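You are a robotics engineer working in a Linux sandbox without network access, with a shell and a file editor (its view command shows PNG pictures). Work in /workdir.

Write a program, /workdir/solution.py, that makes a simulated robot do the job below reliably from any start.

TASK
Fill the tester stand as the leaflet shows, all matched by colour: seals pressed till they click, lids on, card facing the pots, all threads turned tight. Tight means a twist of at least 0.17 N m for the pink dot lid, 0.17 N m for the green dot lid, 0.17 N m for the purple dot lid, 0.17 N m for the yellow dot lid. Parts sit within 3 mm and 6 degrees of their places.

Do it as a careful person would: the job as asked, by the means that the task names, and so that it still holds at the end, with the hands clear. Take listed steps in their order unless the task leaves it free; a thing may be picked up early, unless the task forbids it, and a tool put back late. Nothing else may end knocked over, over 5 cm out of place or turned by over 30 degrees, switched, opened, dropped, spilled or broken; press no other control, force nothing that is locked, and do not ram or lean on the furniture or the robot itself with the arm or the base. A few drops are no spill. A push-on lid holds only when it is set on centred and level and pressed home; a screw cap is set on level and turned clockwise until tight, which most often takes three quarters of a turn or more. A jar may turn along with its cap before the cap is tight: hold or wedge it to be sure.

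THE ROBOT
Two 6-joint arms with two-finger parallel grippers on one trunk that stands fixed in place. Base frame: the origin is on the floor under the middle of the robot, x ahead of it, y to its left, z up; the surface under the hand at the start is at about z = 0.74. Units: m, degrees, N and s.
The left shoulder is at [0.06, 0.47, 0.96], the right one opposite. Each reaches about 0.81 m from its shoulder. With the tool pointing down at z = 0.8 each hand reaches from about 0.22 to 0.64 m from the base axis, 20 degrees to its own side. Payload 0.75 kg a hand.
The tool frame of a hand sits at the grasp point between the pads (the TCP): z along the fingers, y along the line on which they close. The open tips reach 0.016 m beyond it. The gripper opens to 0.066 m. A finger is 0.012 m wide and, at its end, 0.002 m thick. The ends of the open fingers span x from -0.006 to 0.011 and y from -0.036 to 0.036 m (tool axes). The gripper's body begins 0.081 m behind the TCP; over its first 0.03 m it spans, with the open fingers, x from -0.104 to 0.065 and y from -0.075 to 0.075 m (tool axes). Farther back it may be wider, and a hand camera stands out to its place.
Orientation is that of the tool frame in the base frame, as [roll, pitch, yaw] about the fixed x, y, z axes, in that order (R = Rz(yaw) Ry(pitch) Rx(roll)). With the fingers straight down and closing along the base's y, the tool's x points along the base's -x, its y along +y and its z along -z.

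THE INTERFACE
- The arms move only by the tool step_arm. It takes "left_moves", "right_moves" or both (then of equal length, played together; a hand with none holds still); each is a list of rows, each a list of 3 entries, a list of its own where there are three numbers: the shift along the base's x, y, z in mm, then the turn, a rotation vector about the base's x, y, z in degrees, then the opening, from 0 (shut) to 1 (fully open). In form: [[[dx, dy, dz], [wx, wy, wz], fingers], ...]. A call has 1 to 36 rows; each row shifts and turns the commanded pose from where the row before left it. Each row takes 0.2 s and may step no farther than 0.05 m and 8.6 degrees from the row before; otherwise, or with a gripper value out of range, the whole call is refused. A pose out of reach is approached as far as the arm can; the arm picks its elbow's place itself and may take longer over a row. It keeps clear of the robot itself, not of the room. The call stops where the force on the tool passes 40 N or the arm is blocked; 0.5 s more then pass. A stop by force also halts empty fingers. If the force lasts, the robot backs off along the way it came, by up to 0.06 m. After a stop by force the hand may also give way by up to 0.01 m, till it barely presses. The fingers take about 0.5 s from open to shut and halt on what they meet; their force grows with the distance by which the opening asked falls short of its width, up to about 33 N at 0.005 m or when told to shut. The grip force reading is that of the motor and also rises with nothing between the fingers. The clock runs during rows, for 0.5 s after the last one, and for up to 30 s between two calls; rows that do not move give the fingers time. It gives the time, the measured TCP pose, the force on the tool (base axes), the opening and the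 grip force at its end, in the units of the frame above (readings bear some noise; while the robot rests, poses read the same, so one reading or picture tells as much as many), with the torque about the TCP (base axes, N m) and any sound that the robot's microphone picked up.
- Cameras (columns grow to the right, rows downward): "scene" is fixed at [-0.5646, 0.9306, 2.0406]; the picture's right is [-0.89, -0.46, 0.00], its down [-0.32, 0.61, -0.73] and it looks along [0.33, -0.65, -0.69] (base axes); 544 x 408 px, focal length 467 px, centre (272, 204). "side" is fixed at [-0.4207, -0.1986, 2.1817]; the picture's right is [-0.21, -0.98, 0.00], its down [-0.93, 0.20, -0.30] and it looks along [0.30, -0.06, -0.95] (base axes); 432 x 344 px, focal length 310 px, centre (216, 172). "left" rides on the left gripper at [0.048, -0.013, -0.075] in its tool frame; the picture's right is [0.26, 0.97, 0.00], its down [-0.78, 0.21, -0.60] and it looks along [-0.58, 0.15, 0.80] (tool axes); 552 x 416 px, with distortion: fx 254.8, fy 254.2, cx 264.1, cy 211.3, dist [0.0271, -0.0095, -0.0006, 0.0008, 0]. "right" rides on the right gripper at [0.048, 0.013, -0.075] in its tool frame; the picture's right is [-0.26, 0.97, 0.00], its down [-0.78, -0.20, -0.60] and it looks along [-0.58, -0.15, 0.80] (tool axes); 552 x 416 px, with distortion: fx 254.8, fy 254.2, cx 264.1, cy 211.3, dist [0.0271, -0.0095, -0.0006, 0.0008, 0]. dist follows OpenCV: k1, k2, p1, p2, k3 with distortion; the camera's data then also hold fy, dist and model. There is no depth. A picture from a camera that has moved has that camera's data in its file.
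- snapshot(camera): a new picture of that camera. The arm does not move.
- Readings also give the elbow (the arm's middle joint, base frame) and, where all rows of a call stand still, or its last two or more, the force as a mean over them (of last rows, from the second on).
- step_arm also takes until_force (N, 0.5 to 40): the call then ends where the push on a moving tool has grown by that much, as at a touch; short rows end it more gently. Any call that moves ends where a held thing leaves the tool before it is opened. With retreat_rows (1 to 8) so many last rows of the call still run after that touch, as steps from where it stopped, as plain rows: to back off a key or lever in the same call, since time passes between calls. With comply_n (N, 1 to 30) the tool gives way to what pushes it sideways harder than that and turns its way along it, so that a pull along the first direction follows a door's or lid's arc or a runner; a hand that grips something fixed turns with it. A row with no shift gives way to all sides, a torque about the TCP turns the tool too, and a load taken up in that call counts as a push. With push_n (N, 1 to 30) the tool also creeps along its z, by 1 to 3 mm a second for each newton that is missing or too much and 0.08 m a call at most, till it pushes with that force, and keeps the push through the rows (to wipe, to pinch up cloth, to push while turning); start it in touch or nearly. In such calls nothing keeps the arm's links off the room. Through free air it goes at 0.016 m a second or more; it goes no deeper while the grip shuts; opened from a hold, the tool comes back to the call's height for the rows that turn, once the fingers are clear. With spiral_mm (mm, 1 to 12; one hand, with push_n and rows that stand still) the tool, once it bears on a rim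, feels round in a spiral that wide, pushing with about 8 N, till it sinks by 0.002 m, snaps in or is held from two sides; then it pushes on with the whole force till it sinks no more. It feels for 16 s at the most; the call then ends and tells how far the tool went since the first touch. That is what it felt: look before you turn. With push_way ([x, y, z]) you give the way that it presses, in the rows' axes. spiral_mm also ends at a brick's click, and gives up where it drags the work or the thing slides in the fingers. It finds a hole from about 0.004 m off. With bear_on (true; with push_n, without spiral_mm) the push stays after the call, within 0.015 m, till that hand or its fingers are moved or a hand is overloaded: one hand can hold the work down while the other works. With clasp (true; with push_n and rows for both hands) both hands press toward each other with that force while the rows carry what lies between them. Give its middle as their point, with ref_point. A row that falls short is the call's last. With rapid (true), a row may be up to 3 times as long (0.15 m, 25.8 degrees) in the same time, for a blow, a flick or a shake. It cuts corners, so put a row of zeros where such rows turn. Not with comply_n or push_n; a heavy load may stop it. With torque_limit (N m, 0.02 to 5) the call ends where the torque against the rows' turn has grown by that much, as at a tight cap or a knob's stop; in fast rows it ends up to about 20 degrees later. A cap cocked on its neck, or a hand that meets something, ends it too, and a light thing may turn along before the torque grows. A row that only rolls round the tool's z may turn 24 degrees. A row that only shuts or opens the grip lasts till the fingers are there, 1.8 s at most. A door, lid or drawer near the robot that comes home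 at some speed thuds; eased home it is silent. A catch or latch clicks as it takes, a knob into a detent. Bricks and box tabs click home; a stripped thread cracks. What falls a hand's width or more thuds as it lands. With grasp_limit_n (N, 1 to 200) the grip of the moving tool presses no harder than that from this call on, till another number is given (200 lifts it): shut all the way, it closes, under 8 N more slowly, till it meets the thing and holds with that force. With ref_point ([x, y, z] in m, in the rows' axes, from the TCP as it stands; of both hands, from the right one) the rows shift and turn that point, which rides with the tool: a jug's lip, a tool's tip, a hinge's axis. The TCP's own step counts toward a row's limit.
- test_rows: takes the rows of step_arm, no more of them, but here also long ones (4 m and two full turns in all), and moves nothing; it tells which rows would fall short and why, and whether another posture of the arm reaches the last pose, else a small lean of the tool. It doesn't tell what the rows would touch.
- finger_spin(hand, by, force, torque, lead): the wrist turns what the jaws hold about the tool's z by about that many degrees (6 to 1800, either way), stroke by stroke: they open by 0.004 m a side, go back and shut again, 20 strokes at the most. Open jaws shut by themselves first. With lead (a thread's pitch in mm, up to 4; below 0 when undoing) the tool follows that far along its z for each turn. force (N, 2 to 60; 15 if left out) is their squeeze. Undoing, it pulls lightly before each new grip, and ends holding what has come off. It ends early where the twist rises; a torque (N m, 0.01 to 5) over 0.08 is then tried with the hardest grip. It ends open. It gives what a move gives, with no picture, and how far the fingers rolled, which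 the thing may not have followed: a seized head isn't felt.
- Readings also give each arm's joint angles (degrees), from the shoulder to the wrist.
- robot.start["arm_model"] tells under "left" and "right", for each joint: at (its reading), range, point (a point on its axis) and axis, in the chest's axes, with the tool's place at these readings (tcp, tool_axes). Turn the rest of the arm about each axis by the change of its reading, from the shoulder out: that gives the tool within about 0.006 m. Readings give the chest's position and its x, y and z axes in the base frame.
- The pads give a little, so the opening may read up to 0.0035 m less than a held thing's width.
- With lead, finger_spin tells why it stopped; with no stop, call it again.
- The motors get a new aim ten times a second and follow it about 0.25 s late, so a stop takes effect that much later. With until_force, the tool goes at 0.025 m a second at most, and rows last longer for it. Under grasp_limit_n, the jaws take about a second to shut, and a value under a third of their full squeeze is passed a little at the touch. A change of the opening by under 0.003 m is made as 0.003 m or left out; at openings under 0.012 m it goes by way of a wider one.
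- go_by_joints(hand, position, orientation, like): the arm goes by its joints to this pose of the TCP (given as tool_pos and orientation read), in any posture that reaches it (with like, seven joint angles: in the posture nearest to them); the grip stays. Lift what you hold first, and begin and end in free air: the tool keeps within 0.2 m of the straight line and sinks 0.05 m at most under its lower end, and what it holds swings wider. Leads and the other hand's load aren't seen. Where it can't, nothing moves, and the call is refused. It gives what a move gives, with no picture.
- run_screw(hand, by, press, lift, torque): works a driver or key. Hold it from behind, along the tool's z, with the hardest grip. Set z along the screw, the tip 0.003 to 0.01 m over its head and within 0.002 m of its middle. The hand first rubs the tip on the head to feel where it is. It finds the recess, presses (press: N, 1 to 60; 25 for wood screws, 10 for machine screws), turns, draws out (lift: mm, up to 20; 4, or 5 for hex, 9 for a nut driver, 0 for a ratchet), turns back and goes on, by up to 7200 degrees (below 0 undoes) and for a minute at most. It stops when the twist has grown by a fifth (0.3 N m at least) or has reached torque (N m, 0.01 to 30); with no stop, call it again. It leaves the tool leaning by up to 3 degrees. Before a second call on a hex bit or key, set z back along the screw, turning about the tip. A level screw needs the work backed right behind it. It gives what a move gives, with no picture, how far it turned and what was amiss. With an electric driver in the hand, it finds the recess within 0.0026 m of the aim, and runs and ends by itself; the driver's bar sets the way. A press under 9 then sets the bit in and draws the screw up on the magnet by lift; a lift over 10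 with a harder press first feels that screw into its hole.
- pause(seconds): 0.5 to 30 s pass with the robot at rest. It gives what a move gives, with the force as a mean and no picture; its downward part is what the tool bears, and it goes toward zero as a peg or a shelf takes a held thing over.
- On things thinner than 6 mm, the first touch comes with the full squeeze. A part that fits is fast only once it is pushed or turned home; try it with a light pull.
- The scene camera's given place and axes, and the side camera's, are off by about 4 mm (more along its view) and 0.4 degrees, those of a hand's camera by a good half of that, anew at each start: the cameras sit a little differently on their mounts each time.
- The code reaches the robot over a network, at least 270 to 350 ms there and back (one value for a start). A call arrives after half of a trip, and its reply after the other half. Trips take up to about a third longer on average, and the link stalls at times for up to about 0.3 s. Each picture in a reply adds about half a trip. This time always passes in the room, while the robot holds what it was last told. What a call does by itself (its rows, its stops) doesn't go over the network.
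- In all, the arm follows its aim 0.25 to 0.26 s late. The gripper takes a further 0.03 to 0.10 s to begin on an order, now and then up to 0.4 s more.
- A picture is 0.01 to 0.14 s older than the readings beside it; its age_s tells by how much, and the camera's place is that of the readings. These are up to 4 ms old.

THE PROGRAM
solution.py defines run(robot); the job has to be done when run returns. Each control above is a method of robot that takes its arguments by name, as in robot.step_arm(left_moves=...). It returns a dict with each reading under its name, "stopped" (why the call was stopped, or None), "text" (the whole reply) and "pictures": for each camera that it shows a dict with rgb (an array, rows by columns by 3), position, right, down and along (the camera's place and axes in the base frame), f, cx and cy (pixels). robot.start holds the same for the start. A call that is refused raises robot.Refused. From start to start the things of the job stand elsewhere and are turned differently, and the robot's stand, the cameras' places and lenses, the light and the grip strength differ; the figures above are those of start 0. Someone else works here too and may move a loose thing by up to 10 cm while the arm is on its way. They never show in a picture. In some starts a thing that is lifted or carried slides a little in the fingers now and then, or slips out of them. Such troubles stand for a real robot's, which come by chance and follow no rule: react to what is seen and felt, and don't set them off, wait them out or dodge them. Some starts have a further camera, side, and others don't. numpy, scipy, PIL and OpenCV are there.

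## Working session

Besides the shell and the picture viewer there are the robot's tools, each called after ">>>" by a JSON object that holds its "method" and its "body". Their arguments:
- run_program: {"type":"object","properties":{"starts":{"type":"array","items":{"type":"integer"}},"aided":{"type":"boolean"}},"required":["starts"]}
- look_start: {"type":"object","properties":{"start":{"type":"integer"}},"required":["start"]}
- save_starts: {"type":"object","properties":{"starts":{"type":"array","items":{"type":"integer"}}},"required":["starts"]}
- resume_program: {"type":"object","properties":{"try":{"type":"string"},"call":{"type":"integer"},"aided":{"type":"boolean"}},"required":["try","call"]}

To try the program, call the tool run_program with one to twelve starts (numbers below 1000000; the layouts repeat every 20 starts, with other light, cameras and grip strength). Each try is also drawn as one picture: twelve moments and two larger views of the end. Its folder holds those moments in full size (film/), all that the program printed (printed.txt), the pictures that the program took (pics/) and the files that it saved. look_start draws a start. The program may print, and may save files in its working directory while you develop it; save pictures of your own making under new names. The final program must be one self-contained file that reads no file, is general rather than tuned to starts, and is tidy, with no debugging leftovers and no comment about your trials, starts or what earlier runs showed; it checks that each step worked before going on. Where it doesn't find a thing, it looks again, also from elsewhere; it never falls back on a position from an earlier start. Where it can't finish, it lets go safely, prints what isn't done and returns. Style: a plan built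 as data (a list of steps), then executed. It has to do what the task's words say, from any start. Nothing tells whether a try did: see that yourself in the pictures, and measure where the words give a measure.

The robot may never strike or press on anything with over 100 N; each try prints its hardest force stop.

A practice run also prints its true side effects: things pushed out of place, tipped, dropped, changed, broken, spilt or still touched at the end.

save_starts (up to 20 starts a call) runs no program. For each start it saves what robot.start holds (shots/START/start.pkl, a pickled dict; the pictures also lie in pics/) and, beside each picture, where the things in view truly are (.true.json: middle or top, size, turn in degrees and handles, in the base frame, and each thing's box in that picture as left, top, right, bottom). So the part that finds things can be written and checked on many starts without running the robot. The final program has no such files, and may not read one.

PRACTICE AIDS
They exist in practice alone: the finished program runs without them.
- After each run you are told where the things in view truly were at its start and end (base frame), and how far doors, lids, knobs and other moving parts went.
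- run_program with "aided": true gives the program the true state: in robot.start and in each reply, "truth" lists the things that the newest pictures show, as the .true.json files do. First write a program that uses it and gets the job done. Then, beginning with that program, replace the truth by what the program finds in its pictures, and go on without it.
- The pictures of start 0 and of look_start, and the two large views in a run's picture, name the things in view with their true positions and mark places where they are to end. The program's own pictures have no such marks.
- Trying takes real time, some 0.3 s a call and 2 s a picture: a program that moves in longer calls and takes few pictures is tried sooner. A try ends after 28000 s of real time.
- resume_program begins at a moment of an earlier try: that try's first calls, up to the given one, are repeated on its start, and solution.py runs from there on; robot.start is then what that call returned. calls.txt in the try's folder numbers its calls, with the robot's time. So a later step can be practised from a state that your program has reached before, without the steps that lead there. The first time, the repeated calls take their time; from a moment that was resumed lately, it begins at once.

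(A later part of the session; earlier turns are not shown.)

View /workdir/w/scene0.png

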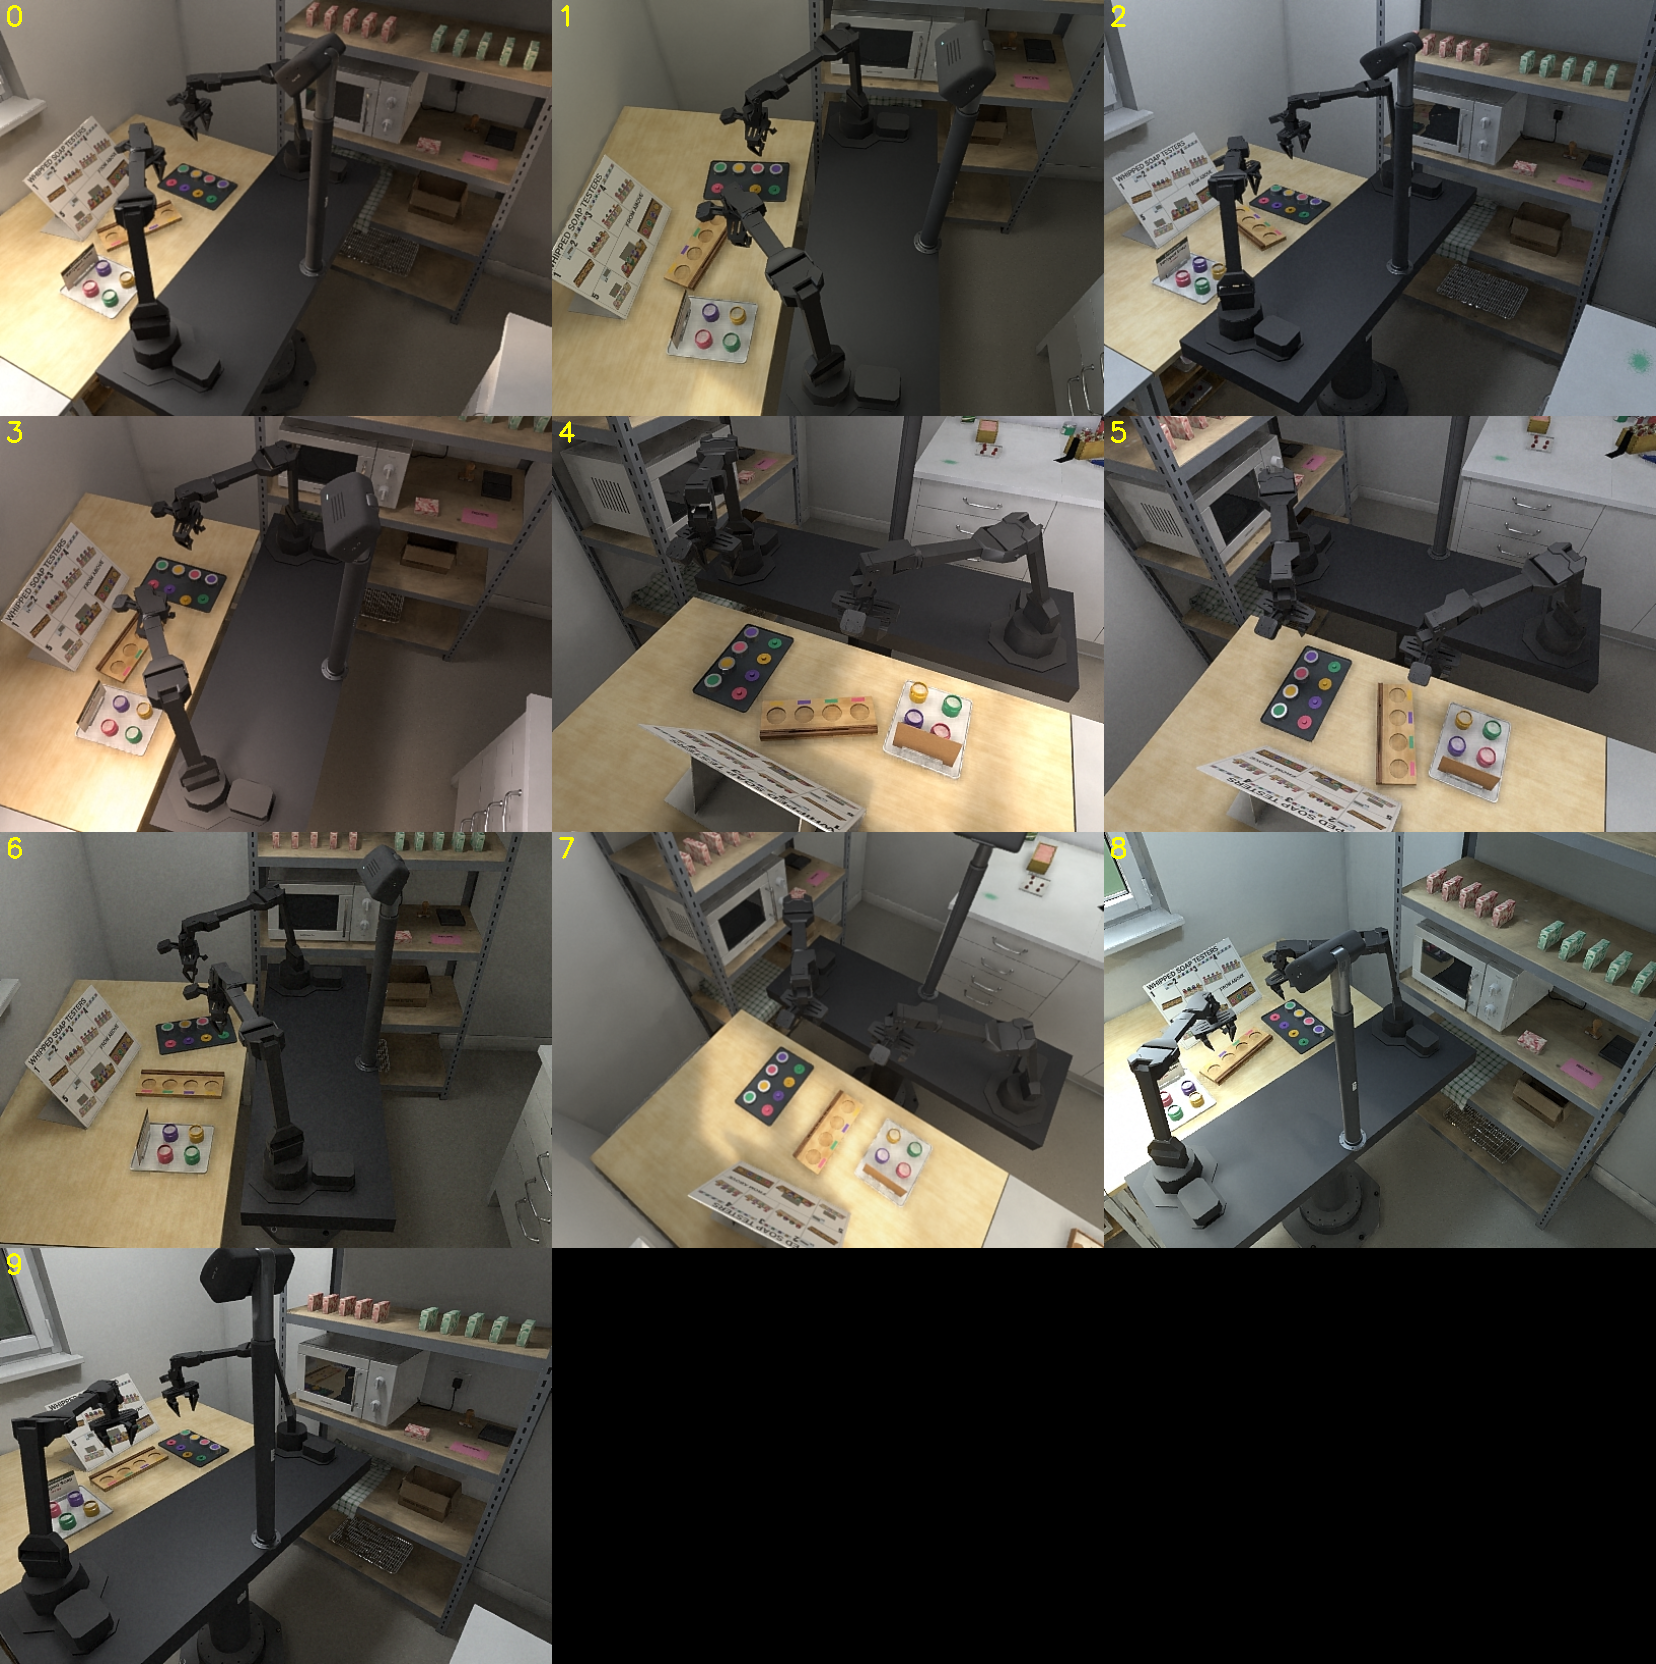

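View /workdir/w/left0.png

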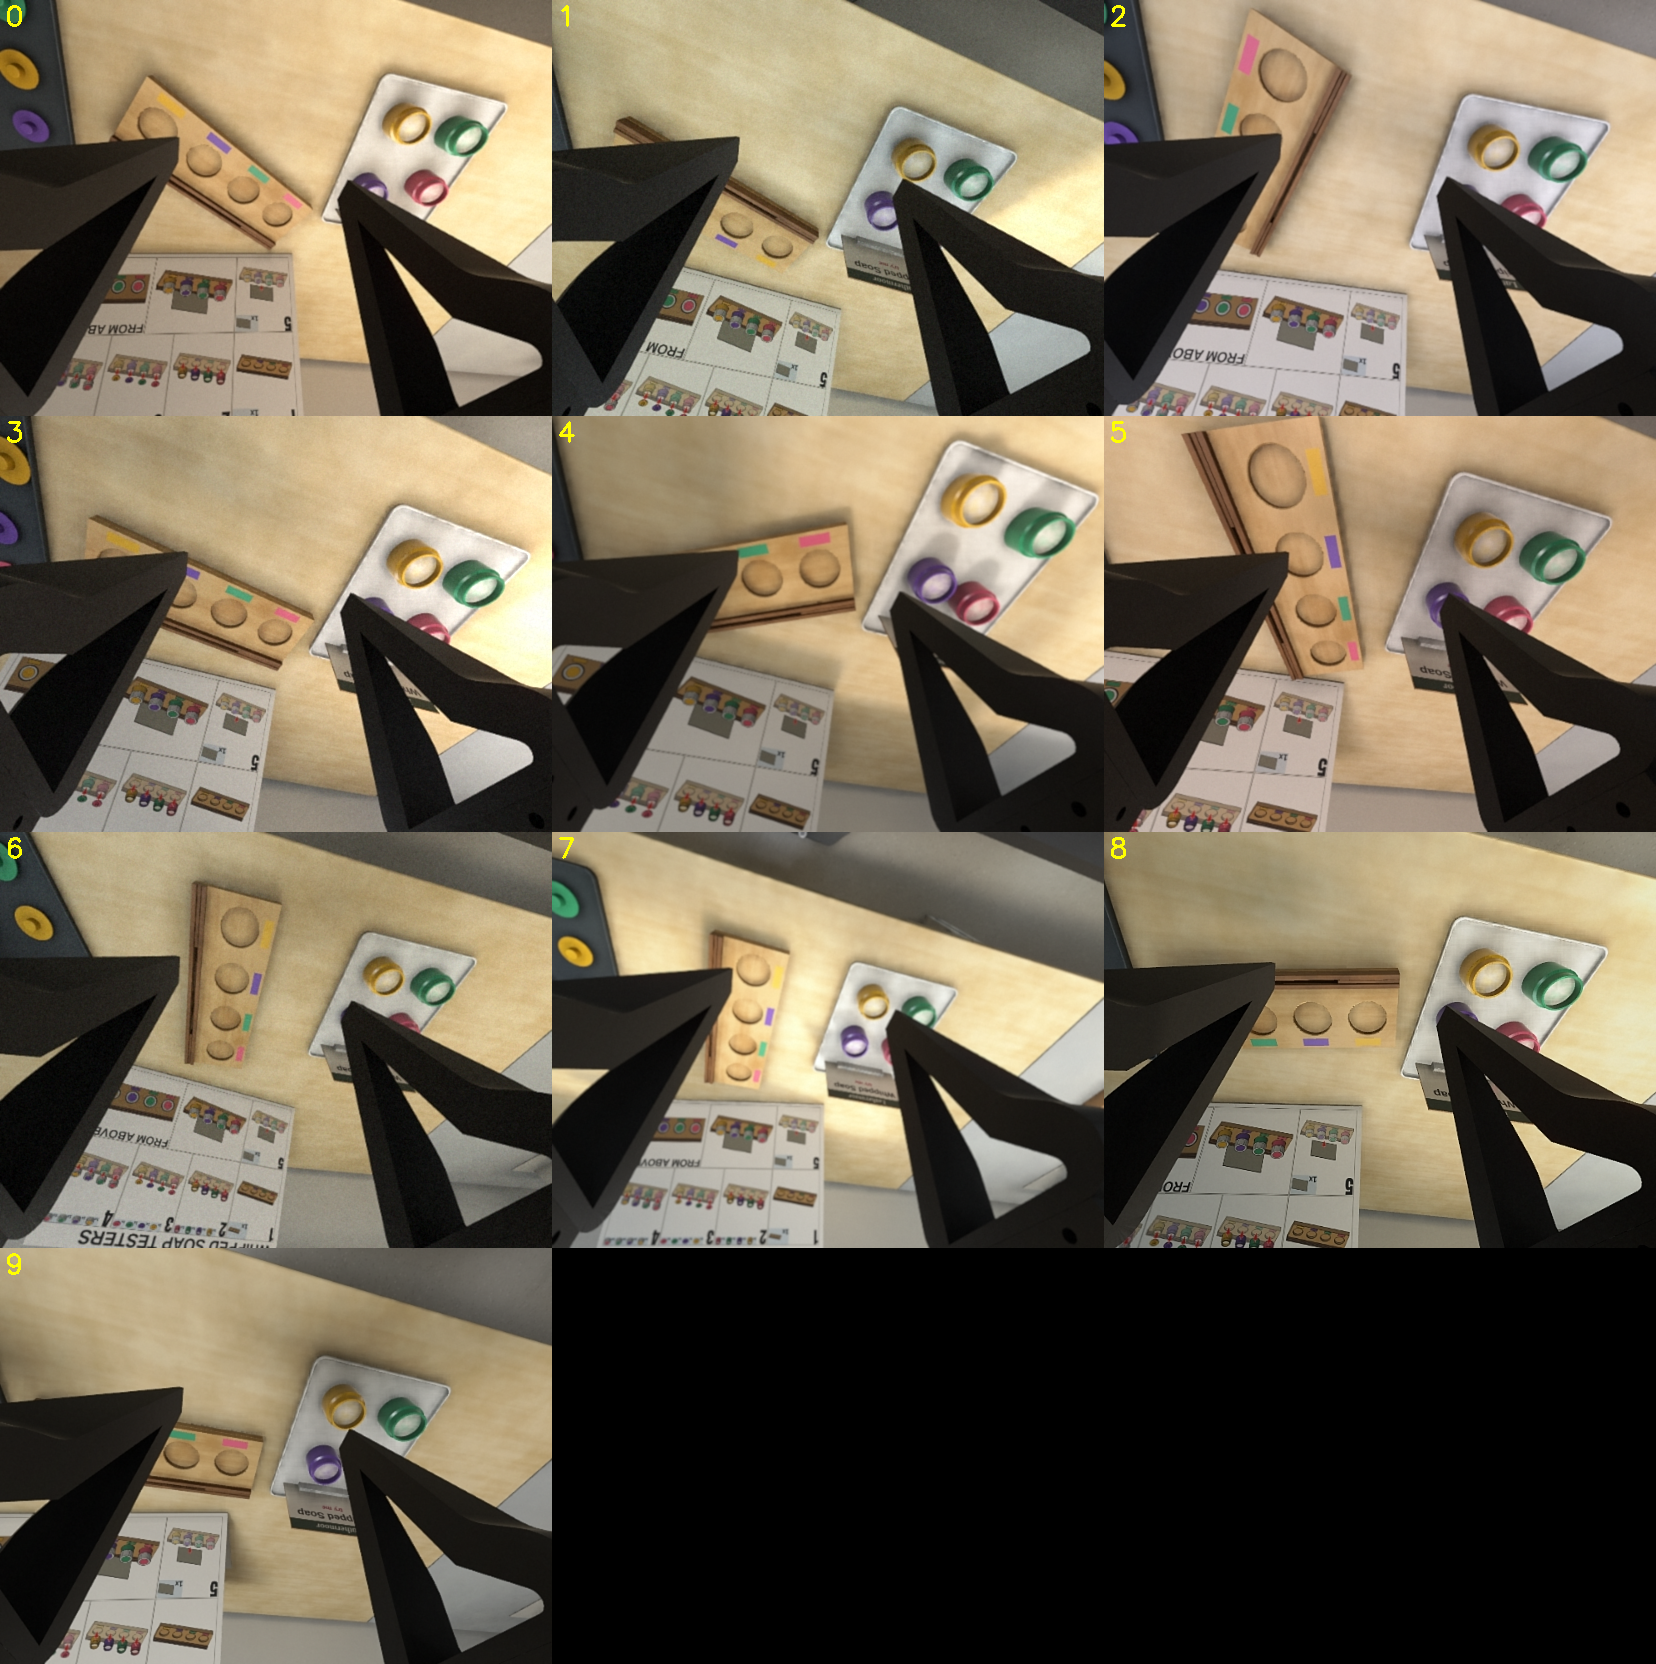

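```bash
cd /workdir; cat > w/base.py <<'EOF'
import numpy as np, time, pickle
from scipy.spatial.transform import Rotation as Rot
np.set_printoptions(precision=4, suppress=True, linewidth=160)
DOWN = np.diag([-1.0, 1.0, -1.0])
def rz(a): return Rot.from_euler('z', a, degrees=True).as_matrix()
def ry(a): return Rot.from_euler('y', a, degrees=True).as_matrix()
def rx(a): return Rot.from_euler('x', a, degrees=True).as_matrix()
def rpy(v): return Rot.from_euler('xyz', v, degrees=True).as_matrix()
def rv(R): return Rot.from_matrix(R).as_rotvec(degrees=True)
class Bot:
    def __init__(s, robot):
        s.r = robot; s.last = dict(robot.start); s.log=[]
        s.cp = {h: np.array(s.last[h+'_tool_pos']) for h in ('left','right')}
        s.cR = {h: rpy(s.last[h+'_orientation']) for h in ('left','right')}
        s.g = {h: 1.0 for h in ('left','right')}
    def take(s, rep, tag=''):
        s.last.update(rep); s.log.append((tag, {h:(s.cp[h].copy(), s.cR[h].copy()) for h in s.cp}, rep)); return rep
    def p(s,h): return np.array(s.last[h+'_tool_pos'])
    def R(s,h): return rpy(s.last[h+'_orientation'])
    def move(s, h, p=None, R=None, g=None, step=0.04, still=0, tag='', **kw):
        p = s.cp[h] if p is None else np.array(p, float); R = s.cR[h] if R is None else R
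        if g is not None: s.g[h] = g
        d = p - s.cp[h]; w = rv(R @ s.cR[h].T)
        n = int(max(1, np.ceil(np.linalg.norm(d)/step), np.ceil(np.linalg.norm(w)/8.0)))
        rows = [[(d*1000/n).tolist(), (w/n).tolist(), s.g[h]]]*n + [[[0,0,0],[0,0,0],s.g[h]]]*still
        s.cp[h] = p; s.cR[h] = R
        return s.take(s.r.step_arm(**{h+'_moves': rows}, **kw), tag)
    def snap(s, c, tag=''):
        return s.take(s.r.snapshot(camera=c), tag)
    def save(s, name='log.pkl'):
        pickle.dump(s.log, open(name,'wb'))
EOF
cat w/base.py > solution.py; cat >> solution.py <<'EOF'
def run(robot):
    b = Bot(robot)
    print([a for a in dir(robot) if not a.startswith('_')])
    t=time.time()
    r = b.move('right', [0.35,-0.35,1.0])
    print(r['text'], list(r), list(r['pictures']), time.time()-t)
    r = b.move('left', [0.52,0.02,0.93], ry(-25)@DOWN, g=1)
    print(r['text'], list(r['pictures']), time.time()-t)
    r = b.snap('left'); print(r['text'], list(r), time.time()-t)
    r = b.move('left', [0.62,0.10,0.92], ry(-45)@DOWN, g=1)
    print(r['text'])
    b.snap('left')
    r = b.move('left', [0.62,-0.02,0.92], ry(-45)@DOWN, g=1)
    print(r['text'])
    b.snap('left')
    r = b.move('left', [0.60,0.10,0.92], ry(-70)@DOWN, g=1)
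    print(r['text'])
    b.snap('left')
    r = b.move('left', [0.60,0.0,0.92], ry(-70)@DOWN, g=1)
    print(r['text'])
    b.snap('left')
    b.save()
EOF
```

```text
(no output)
```

>>> {"method": "run_program", "body": {"starts": [0], "aided": true}}

```text
start 0: the program ran to its end; ended at 13 s after 11 calls; force stops 0; side effects: none; picture: runs/002_start0/film.png
truly, at the start (base frame, m): tester stand middle [0.49, 0.049, 0.754], turned -119.0 degrees; pink pot middle [0.438, 0.367, 0.765], turned -90.0 degrees; green pot middle [0.354, 0.367, 0.765], turned -90.0 degrees; purple pot middle [0.461, 0.28, 0.765], turned -78.0 degrees; yellow pot middle [0.354, 0.283, 0.765], turned -90.0 degrees; header card middle [0.511, 0.325, 0.794], turned -90.0 degrees; pink seal middle [0.535, -0.211, 0.752], turned 87.0 degrees; pink dot lid middle [0.393, -0.288, 0.756], turned 87.0 degrees; green seal middle [0.329, -0.201, 0.752], turned 87.0 degrees; green dot lid middle [0.531, -0.295, 0.756], turned 87.0 degrees; purple seal middle [0.467, -0.208, 0.752], turned 87.0 degrees; purple dot lid middle [0.325, -0.285, 0.756], turned 87.0 degrees; yellow seal middle [0.398, -0.205, 0.752], turned 87.0 degrees; yellow dot lid middle [0.462, -0.292, 0.756], turned 87.0 degrees; lid tray middle [0.43, -0.248, 0.745], turned -93.0 degrees; pot tray middle [0.422, 0.325, 0.75], turned -90.0 degrees
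truly, at the end (base frame, m): tester stand middle [0.49, 0.049, 0.754], turned -119.0 degrees; pink pot middle [0.438, 0.367, 0.765], turned -90.0 degrees; green pot middle [0.354, 0.367, 0.765], turned -90.0 degrees; purple pot middle [0.461, 0.28, 0.765], turned -78.0 degrees; yellow pot middle [0.354, 0.283, 0.765], turned -90.0 degrees; header card middle [0.511, 0.325, 0.794], turned -90.0 degrees; pink seal middle [0.535, -0.211, 0.752], turned 87.0 degrees; pink dot lid middle [0.393, -0.288, 0.756], turned 87.0 degrees; green seal middle [0.329, -0.201, 0.752], turned 87.0 degrees; green dot lid middle [0.531, -0.295, 0.756], turned 87.0 degrees; purple seal middle [0.467, -0.208, 0.752], turned 87.0 degrees; purple dot lid middle [0.325, -0.285, 0.756], turned 87.0 degrees; yellow seal middle [0.398, -0.205, 0.752], turned 87.0 degrees; yellow dot lid middle [0.462, -0.292, 0.756], turned 87.0 degrees; tester leaflet middle [0.765, 0.018, 0.873], turned -79.0 degrees; lid tray middle [0.43, -0.248, 0.745], turned -93.0 degrees
[0.0, 1.0, 0.0], [0.0, 0.0, 1.0]]
time_s: 8.0
left_tool_pos: [0.6159, 0.0392, 0.9149]
left_orientation: [179.9, 44.3, 179.1]
left_wrist_force: [-3.2, 3.5, 1.1]
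left_torque: [-0.1, -0.06, 0.01]
left_gripper_width: 0.0659
left_finger_force: 0.1
left_joint angles: [45.8, 68.0, 0.0, 14.1, -32.5, 66.9, 49.5]
left_elbow: [0.2691, 0.254, 1.0169]
left hand out of reach, approached as far as the arm can: row 2 (row 2: the arm is stretched; short by 0.019 m and 0.0 degrees)
right_tool_pos: [0.3489, -0.3493, 1.0011]
right_orientation: [-179.6, -1.5, -179.9]
right_wrist_force: [4.0, 2.7, 0.9]
right_torque: [-0.04, 0.04, -0.1]
right_gripper_width: 0.0659
right_finger_force: 0.0
right_joint angles: [22.5, -6.4, 0.0, 108.8, 0.2, 79.3, 22.4]
right_elbow: [0.0839, -0.4601, 1.2651]
left joints allow a turn about the tool's z of: [220.0, -120.0]
chest position: [0.0001, -0.0, 0.9599]
chest axes: [[1.0, 0.0, 0.0], [0.0, 1.0, 0.0], [0.0, 0.0, 1.0]]
time_s: 10.5
left_tool_pos: [0.5967, 0.1598, 0.9078]
left_orientation: [177.8, 68.6, 176.6]
left_wrist_force: [5.6, -5.3, -3.6]
left_torque: [-0.04, 0.1, -0.07]
left_gripper_width: 0.0659
left_finger_force: 0.1
left_joint angles: [41.2, 37.0, 0.0, 90.5, -103.5, 38.1, 123.2]
left_elbow: [0.2319, 0.32, 1.1641]
right_tool_pos: [0.3488, -0.3494, 1.0011]
right_orientation: [-179.6, -1.5, -179.9]
right_wrist_force: [4.0, 1.9, 0.2]
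right_torque: [0.01, 0.07, -0.06]
right_gripper_width: 0.0659
right_finger_force: 0.0
right_joint angles: [22.5, -6.5, 0.0, 108.8, 0.2, 79.3, 22.4]
right_elbow: [0.083, -0.46, 1.2651]
left joints allow a turn about the tool's z of: [300.0, -50.0]
chest position: [0.0001, -0.0, 0.9599]
chest axes: [[1.0, 0.0, 0.0], [0.0, 1.0, 0.0], [0.0, 0.0, 1.0]]
time_s: 12.5
left_tool_pos: [0.5953, 0.0621, 0.9166]
left_orientation: [178.3, 69.6, 176.8]
left_wrist_force: [-4.6, 6.0, 1.3]
left_torque: [-0.06, 0.0, -0.08]
left_gripper_width: 0.0659
left_finger_force: 0.1
left_joint angles: [49.2, 47.9, 0.0, 67.8, -86.7, 44.1, 105.8]
left_elbow: [0.2319, 0.271, 1.1172]
right_tool_pos: [0.3487, -0.3495, 1.0011]
right_orientation: [-179.6, -1.5, -179.9]
right_wrist_force: [3.4, 1.7, 0.3]
right_torque: [-0.02, 0.07, -0.06]
right_gripper_width: 0.0659
right_finger_force: 0.0
right_joint angles: [22.5, -6.5, 0.0, 108.8, 0.2, 79.2, 22.4]
right_elbow: [0.083, -0.46, 1.2651]
left joints allow a turn about the tool's z of: [280.0, -70.0]
chest position: [0.0001, -0.0, 0.9599]
chest axes: [[1.0, 0.0, 0.0], [0.0, 1.0, 0.0], [0.0, 0.0, 1.0]]
```

```bash
cd /workdir; ls -R runs/002_start0 | head -70; cat runs/002_start0/calls.txt; head -c 3000 runs/002_start0/printed.txt
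```

```text
runs/002_start0:
calls.txt
film
film.png
log.pkl
pics
printed.txt
solution.py

runs/002_start0/film:
00_0s.png
01_0s.png
02_6s.png
03_6s.png
04_6s.png
05_6s.png
06_12s.png
07_12s.png
08_12s.png
09_12s.png
10_13s.png
11_13s.png

runs/002_start0/pics:
000_left.json
000_left.png
000_right.json
000_right.png
000_scene.json
000_scene.png
000_side.json
000_side.png
003_left.json
003_left.png
006_left.json
006_left.png
008_left.json
008_left.png
010_left.json
010_left.png
013_left.json
013_left.png
1 1.5 s step_arm
2 3.6 s step_arm
3 3.9 s snapshot
4 6.0 s step_arm
5 6.3 s snapshot
6 8.0 s step_arm
7 8.3 s snapshot
8 10.5 s step_arm
9 10.9 s snapshot
10 12.5 s step_arm
11 12.8 s snapshot
['Refused', 'start']
time_s: 1.5
left_tool_pos: [0.3465, 0.0672, 1.035]
left_orientation: [179.0, -0.8, 179.7]
left_wrist_force: [1.7, -3.6, 2.1]
left_torque: [0.1, -0.03, 0.02]
left_gripper_width: 0.0659
left_finger_force: 0.1
left_joint angles: [54.6, 30.2, 0.0, 51.1, 0.1, 100.0, 54.2]
left_elbow: [0.1769, 0.305, 1.189]
right_tool_pos: [0.3497, -0.3485, 1.0019]
right_orientation: [-179.6, -1.5, 180.0]
right_wrist_force: [4.8, 2.1, 1.4]
right_torque: [0.04, 0.08, -0.08]
right_gripper_width: 0.0659
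right_finger_force: 0.0
right_joint angles: [22.6, -6.3, 0.0, 108.5, 0.2, 79.4, 22.5]
right_elbow: [0.0839, -0.4601, 1.2651]
right joints allow a turn about the tool's z of: [150.0, -190.0]
chest position: [0.0001, -0.0, 0.9599]
chest axes: [[1.0, 0.0, 0.0], [0.0, 1.0, 0.0], [0.0, 0.0, 1.0]] ['stopped', 'text', 'time_s', 'left_tool_pos', 'left_orientation', 'left_wrist_force', 'left_torque', 'left_gripper_width', 'left_finger_force', 'left_joint angles', 'left_elbow', 'right_tool_pos', 'right_orientation', 'right_wrist_force', 'right_torque', 'right_gripper_width', 'right_finger_force', 'right_joint angles', 'right_elbow', "right joints allow a turn about the tool's z of", 'chest position', 'chest axes', 'truth', 'pictures'] [] 1.4316747188568115
time_s: 3.6
left_tool_pos: [0.5146, 0.0207, 0.9245]
left_orientation: [179.7, 24.0, 179.3]
left_wrist_force: [-6.4, 8.2, -2.4]
left_torque: [-0.09, 0.04, 0.06]
left_gripper_width: 0.0659
left_finger_force: 0.1
left_joint angles: [50.3, 58.8, 0.0, 23.0, -18.4, 82.7, 49.5]
left_elbow: [0.244, 0.2491, 1.0641]
right_tool_pos: [0.3492, -0.349, 1.0013]
right_orientation: [-179.6, -1.5, -179.9]
right_wrist_force: [4.2, 3.3, 0.3]
right_torque: [0.0, 0.02, -0.08]
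right_gripper_width: 0.0659
right_finger_force: 0.0
right_joint angles: [22.5, -6.4, 0.0, 108.7, 0.2, 79.3, 22.4]
right_elbow: [0.0839, -0.4601, 1.2651]
left joints allow a turn about the tool's z of: [220.0, -120.0]
chest position: [0.0001, -0.0, 0.9599]
chest axes: [[1.0, 0.0, 0.0], [0.0, 1.0, 0.0], [0.0, 0.0, 1.0]] [] 3.5211451053619385
taken ['stopped', 'text', 'taken', 'truth', 'pictures'] 5.070411682128906
time_s: 6.0
left_tool_pos: [0.617, 0.1027, 0.9023]
left_orientation: [178.6, 43.5, 178.4]
left_wrist_force: [9.3, -8.9, -1.3]
left_torque: [0.08, 0.06, 0.03]
left_gripper_width: 0.0659
left_finger_force: 0.1
left_joint angles: [41.3, 49.0, 0.0, 53.5, -37.4, 48.8, 58.1]
left_elbow: [0.2591, 0.295, 1.112]
right_tool_pos: [0.349, -0.3491, 1.0012]
right_orientation: [-179.6, -1.5, -179.9]
right_wrist_force: [3.0, 2.0, 0.8]
right_torque: [-0.04, 0.03, -0.06]
right_gripper_width: 0.0659
right_finger_force: 0.0
right_joint angles: [22.5, -6.4, 0.0, 108.7, 0.2, 79.3, 22.4]
right_elbow: [0.0839, -0.4601, 1.2651]
left joints allow a turn about the tool's z of: [230.0, -110.0]
chest position: [0.0001, -0.0, 0.9599]
chest axes: [[1.0, 0.0, 0.0], [0.0, 1.0, 0.0], [0.0, 0.0, 1.0]]
time_s: 8.0
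left_tool_pos: [0.6159, 0.0392, 0.9149]
left_orientation: [179.9, 44.3, 17
```

View /workdir/runs/002_start0/film.png

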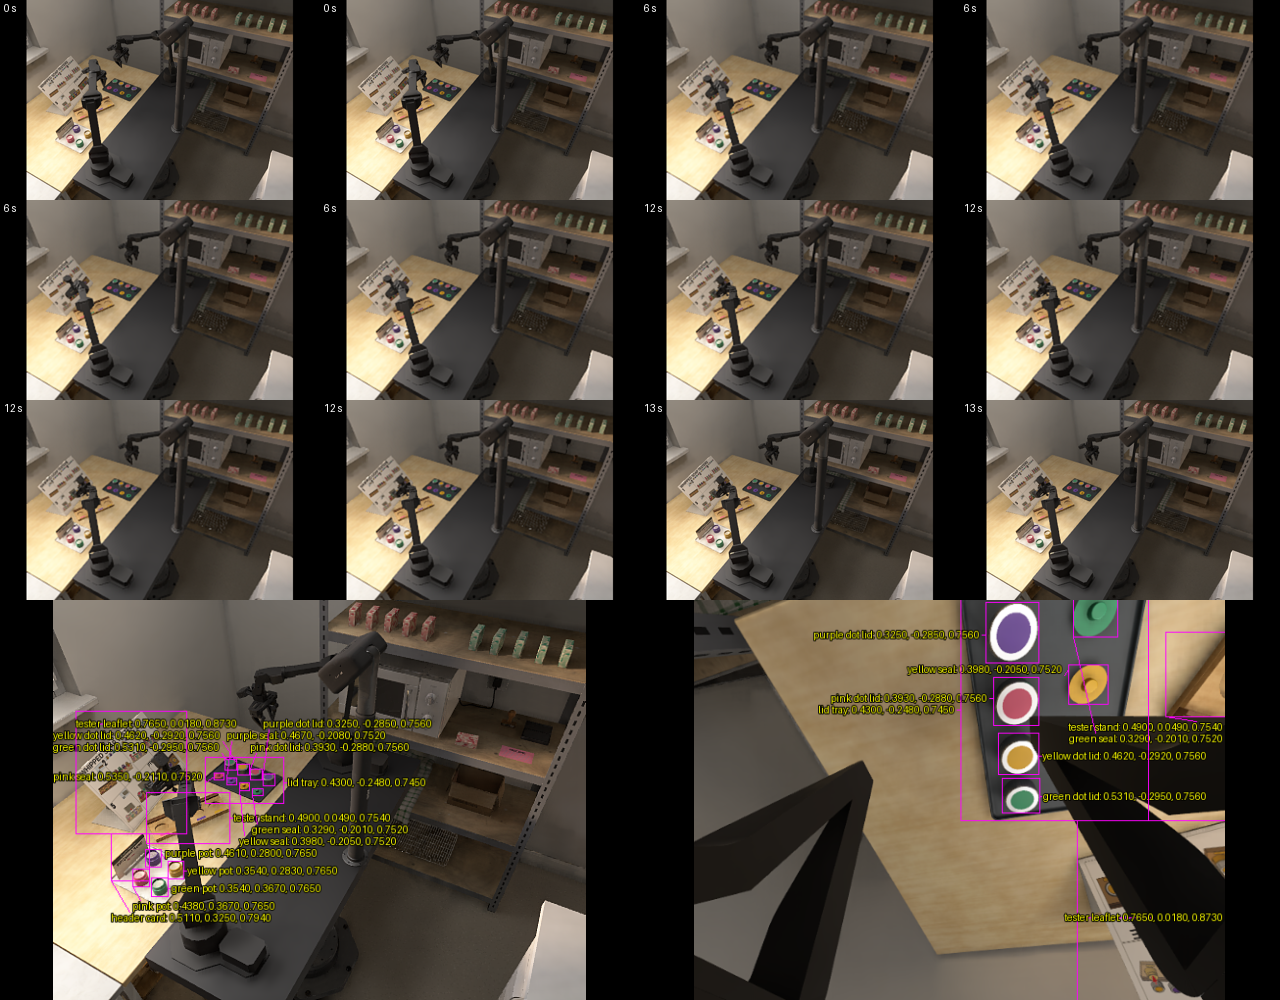

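```bash
cd /workdir; cat > w/mont.py <<'EOF'
import sys, cv2, numpy as np, os
def mont(files, out, cols=3, scale=1.0, rot=False):
    ims=[]
    for f in files:
        im=cv2.imread(f) if isinstance(f,str) else f
        if rot: im=im[::-1,::-1].copy()
        im=cv2.resize(im,(int(552*scale),int(416*scale)),interpolation=cv2.INTER_CUBIC if scale>1 else cv2.INTER_AREA)
        if isinstance(f,str): cv2.putText(im,os.path.basename(f)[:-4],(5,18),0,0.55,(0,255,255),1)
        ims.append(im)
    while len(ims)%cols: ims.append(np.zeros_like(ims[0]))
    cv2.imwrite(out,np.vstack([np.hstack(ims[i:i+cols]) for i in range(0,len(ims),cols)]))
if __name__=='__main__':
    mont(sys.argv[4:], sys.argv[1], int(sys.argv[2]), float(sys.argv[3]))
EOF
python3 -c "
import sys; sys.path.insert(0,'w')
from mont import *
mont([f'runs/002_start0/pics/{n}_left.png' for n in ['003','008','010','013']],'w/a.png',2,1.5,True)"
```

```text
(no output)
```

View /workdir/w/a.png

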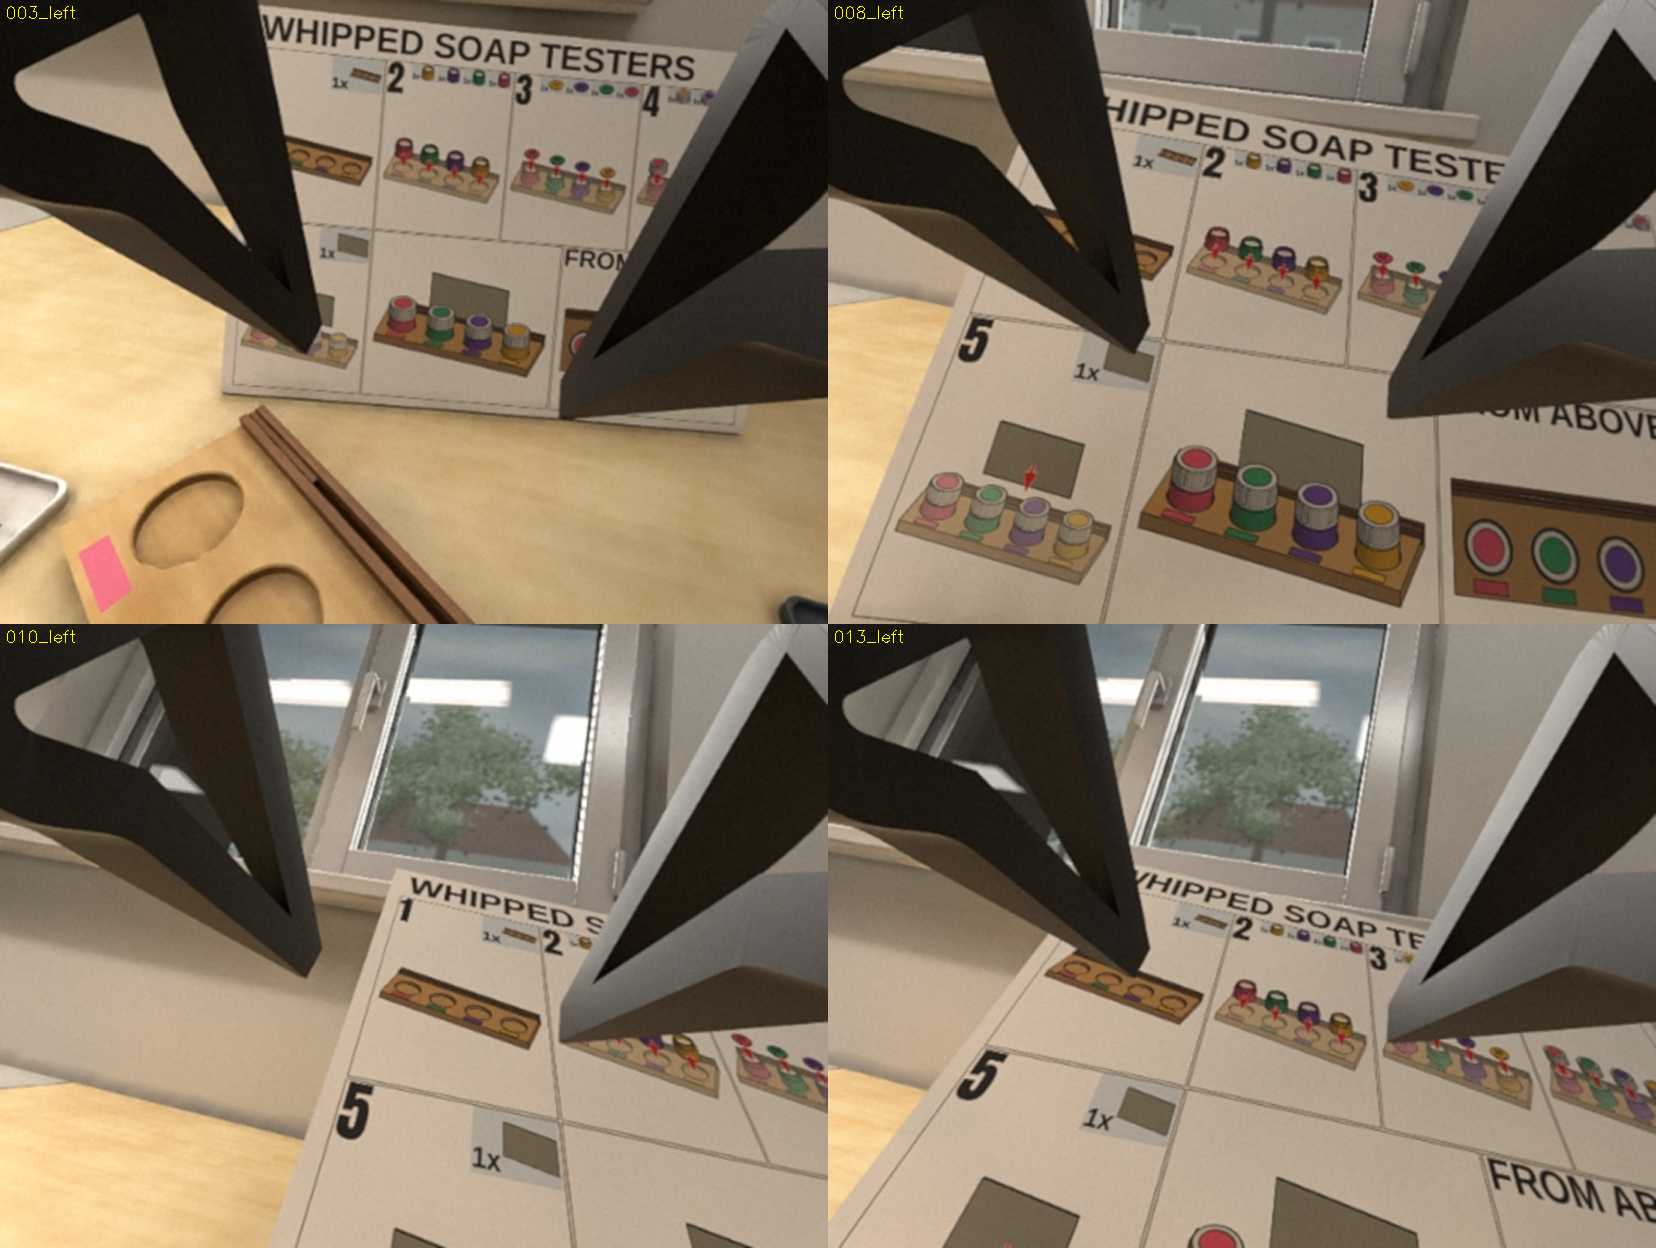

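```bash
cd /workdir; cat w/base.py > solution.py; cat >> solution.py <<'EOF'
def run(robot):
    b = Bot(robot)
    def look(h,p,R,tag=''):
        r=b.move(h,p,R,still=2); b.snap(h,tag)
        if 'short' in r['text']: print('short',h,p)
    b.move('right', [0.35,-0.35,1.0])
    # stand
    look('left',[0.50,0.05,0.97],ry(25)@DOWN)
    look('left',[0.47,0.05,0.92],rz(-29)@ry(30)@DOWN)
    look('left',[0.47,0.05,0.84],rz(-29)@ry(30)@DOWN)
    look('left',[0.52,0.13,0.80],rz(-29)@DOWN)
    look('left',[0.52,0.13,0.79],rz(-29)@ry(30)@DOWN)
    look('left',[0.53,0.03,0.79],rz(-29)@ry(30)@DOWN)
    look('left',[0.53,0.03,0.80],rz(-119)@DOWN)
    look('left',[0.58,0.12,0.82],rz(-119)@DOWN)
    look('left',[0.50,0.1,0.92],DOWN)
    # pots
    look('left',[0.40,0.32,0.95],ry(20)@DOWN)
    look('left',[0.354,0.283,0.84],DOWN)
    look('left',[0.354,0.283,0.81],DOWN)
    look('left',[0.354,0.283,0.81],ry(30)@DOWN)
    look('left',[0.33,0.283,0.82],ry(-30)@DOWN)
    look('left',[0.43,0.325,0.85],DOWN)
    look('left',[0.45,0.325,0.90],DOWN)
    look('left',[0.51,0.325,0.88],DOWN)
    look('left',[0.53,0.325,0.88],ry(30)@DOWN)
    look('left',[0.51,0.35,0.88],rz(-90)@DOWN)
    look('left',[0.40,0.30,1.0],DOWN)
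    # lids
    look('right',[0.42,-0.25,0.95],ry(20)@DOWN)
    look('right',[0.398,-0.205,0.82],DOWN)
    look('right',[0.398,-0.205,0.785],DOWN)
    look('right',[0.398,-0.205,0.785],ry(30)@DOWN)
    look('right',[0.398,-0.205,0.79],ry(-35)@DOWN)
    look('right',[0.393,-0.288,0.82],DOWN)
    look('right',[0.393,-0.288,0.795],DOWN)
    look('right',[0.30,-0.285,0.80],ry(-35)@DOWN)
    look('right',[0.40,-0.25,0.90],DOWN)
    look('right',[0.45,0.0,0.90],DOWN)
    b.save()
EOF
```

```text
(no output)
```

>>> {"method": "run_program", "body": {"starts": [0], "aided": true}}

```text
start 0: the program ran to its end; ended at 85 s after 61 calls; force stops 0; side effects: none; picture: runs/003_start0/film.png
truly, at the start (base frame, m): tester stand middle [0.49, 0.049, 0.754], turned -119.0 degrees; pink pot middle [0.438, 0.367, 0.765], turned -90.0 degrees; green pot middle [0.354, 0.367, 0.765], turned -90.0 degrees; purple pot middle [0.461, 0.28, 0.765], turned -78.0 degrees; yellow pot middle [0.354, 0.283, 0.765], turned -90.0 degrees; header card middle [0.511, 0.325, 0.794], turned -90.0 degrees; pink seal middle [0.535, -0.211, 0.752], turned 87.0 degrees; pink dot lid middle [0.393, -0.288, 0.756], turned 87.0 degrees; green seal middle [0.329, -0.201, 0.752], turned 87.0 degrees; green dot lid middle [0.531, -0.295, 0.756], turned 87.0 degrees; purple seal middle [0.467, -0.208, 0.752], turned 87.0 degrees; purple dot lid middle [0.325, -0.285, 0.756], turned 87.0 degrees; yellow seal middle [0.398, -0.205, 0.752], turned 87.0 degrees; yellow dot lid middle [0.462, -0.292, 0.756], turned 87.0 degrees; lid tray middle [0.43, -0.248, 0.745], turned -93.0 degrees; pot tray middle [0.422, 0.325, 0.75], turned -90.0 degrees
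truly, at the end (base frame, m): tester stand middle [0.49, 0.049, 0.754], turned -119.0 degrees; pink pot middle [0.438, 0.367, 0.765], turned -90.0 degrees; green pot middle [0.354, 0.367, 0.765], turned -90.0 degrees; purple pot middle [0.461, 0.28, 0.765], turned -78.0 degrees; yellow pot middle [0.354, 0.283, 0.765], turned -90.0 degrees; header card middle [0.511, 0.325, 0.794], turned -90.0 degrees; pink seal middle [0.535, -0.211, 0.752], turned 87.0 degrees; pink dot lid middle [0.393, -0.288, 0.756], turned 87.0 degrees; green seal middle [0.329, -0.201, 0.752], turned 87.0 degrees; green dot lid middle [0.531, -0.295, 0.756], turned 87.0 degrees; purple seal middle [0.467, -0.208, 0.752], turned 87.0 degrees; purple dot lid middle [0.325, -0.285, 0.756], turned 87.0 degrees; yellow seal middle [0.398, -0.205, 0.752], turned 87.0 degrees; yellow dot lid middle [0.462, -0.292, 0.756], turned 87.0 degrees; lid tray middle [0.43, -0.248, 0.745], turned -93.0 degrees; tester leaflet middle [0.765, 0.018, 0.873], turned -79.0 degrees
short left [0.5, 0.05, 0.97]
short left [0.53, 0.03, 0.79]
short right [0.45, 0.0, 0.9]
```

```bash
cd /workdir; python3 -c "
import sys,glob; sys.path.insert(0,'w')
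from mont import *
L=sorted(glob.glob('runs/003_start0/pics/*_left.png'))[1:]
R=sorted(glob.glob('runs/003_start0/pics/*_right.png'))[1:]
mont(L[:9],'w/a.png',3,1)
mont(L[9:],'w/b.png',3,1)
mont(R[:9],'w/c.png',3,1)
"
```

```text
(no output)
```

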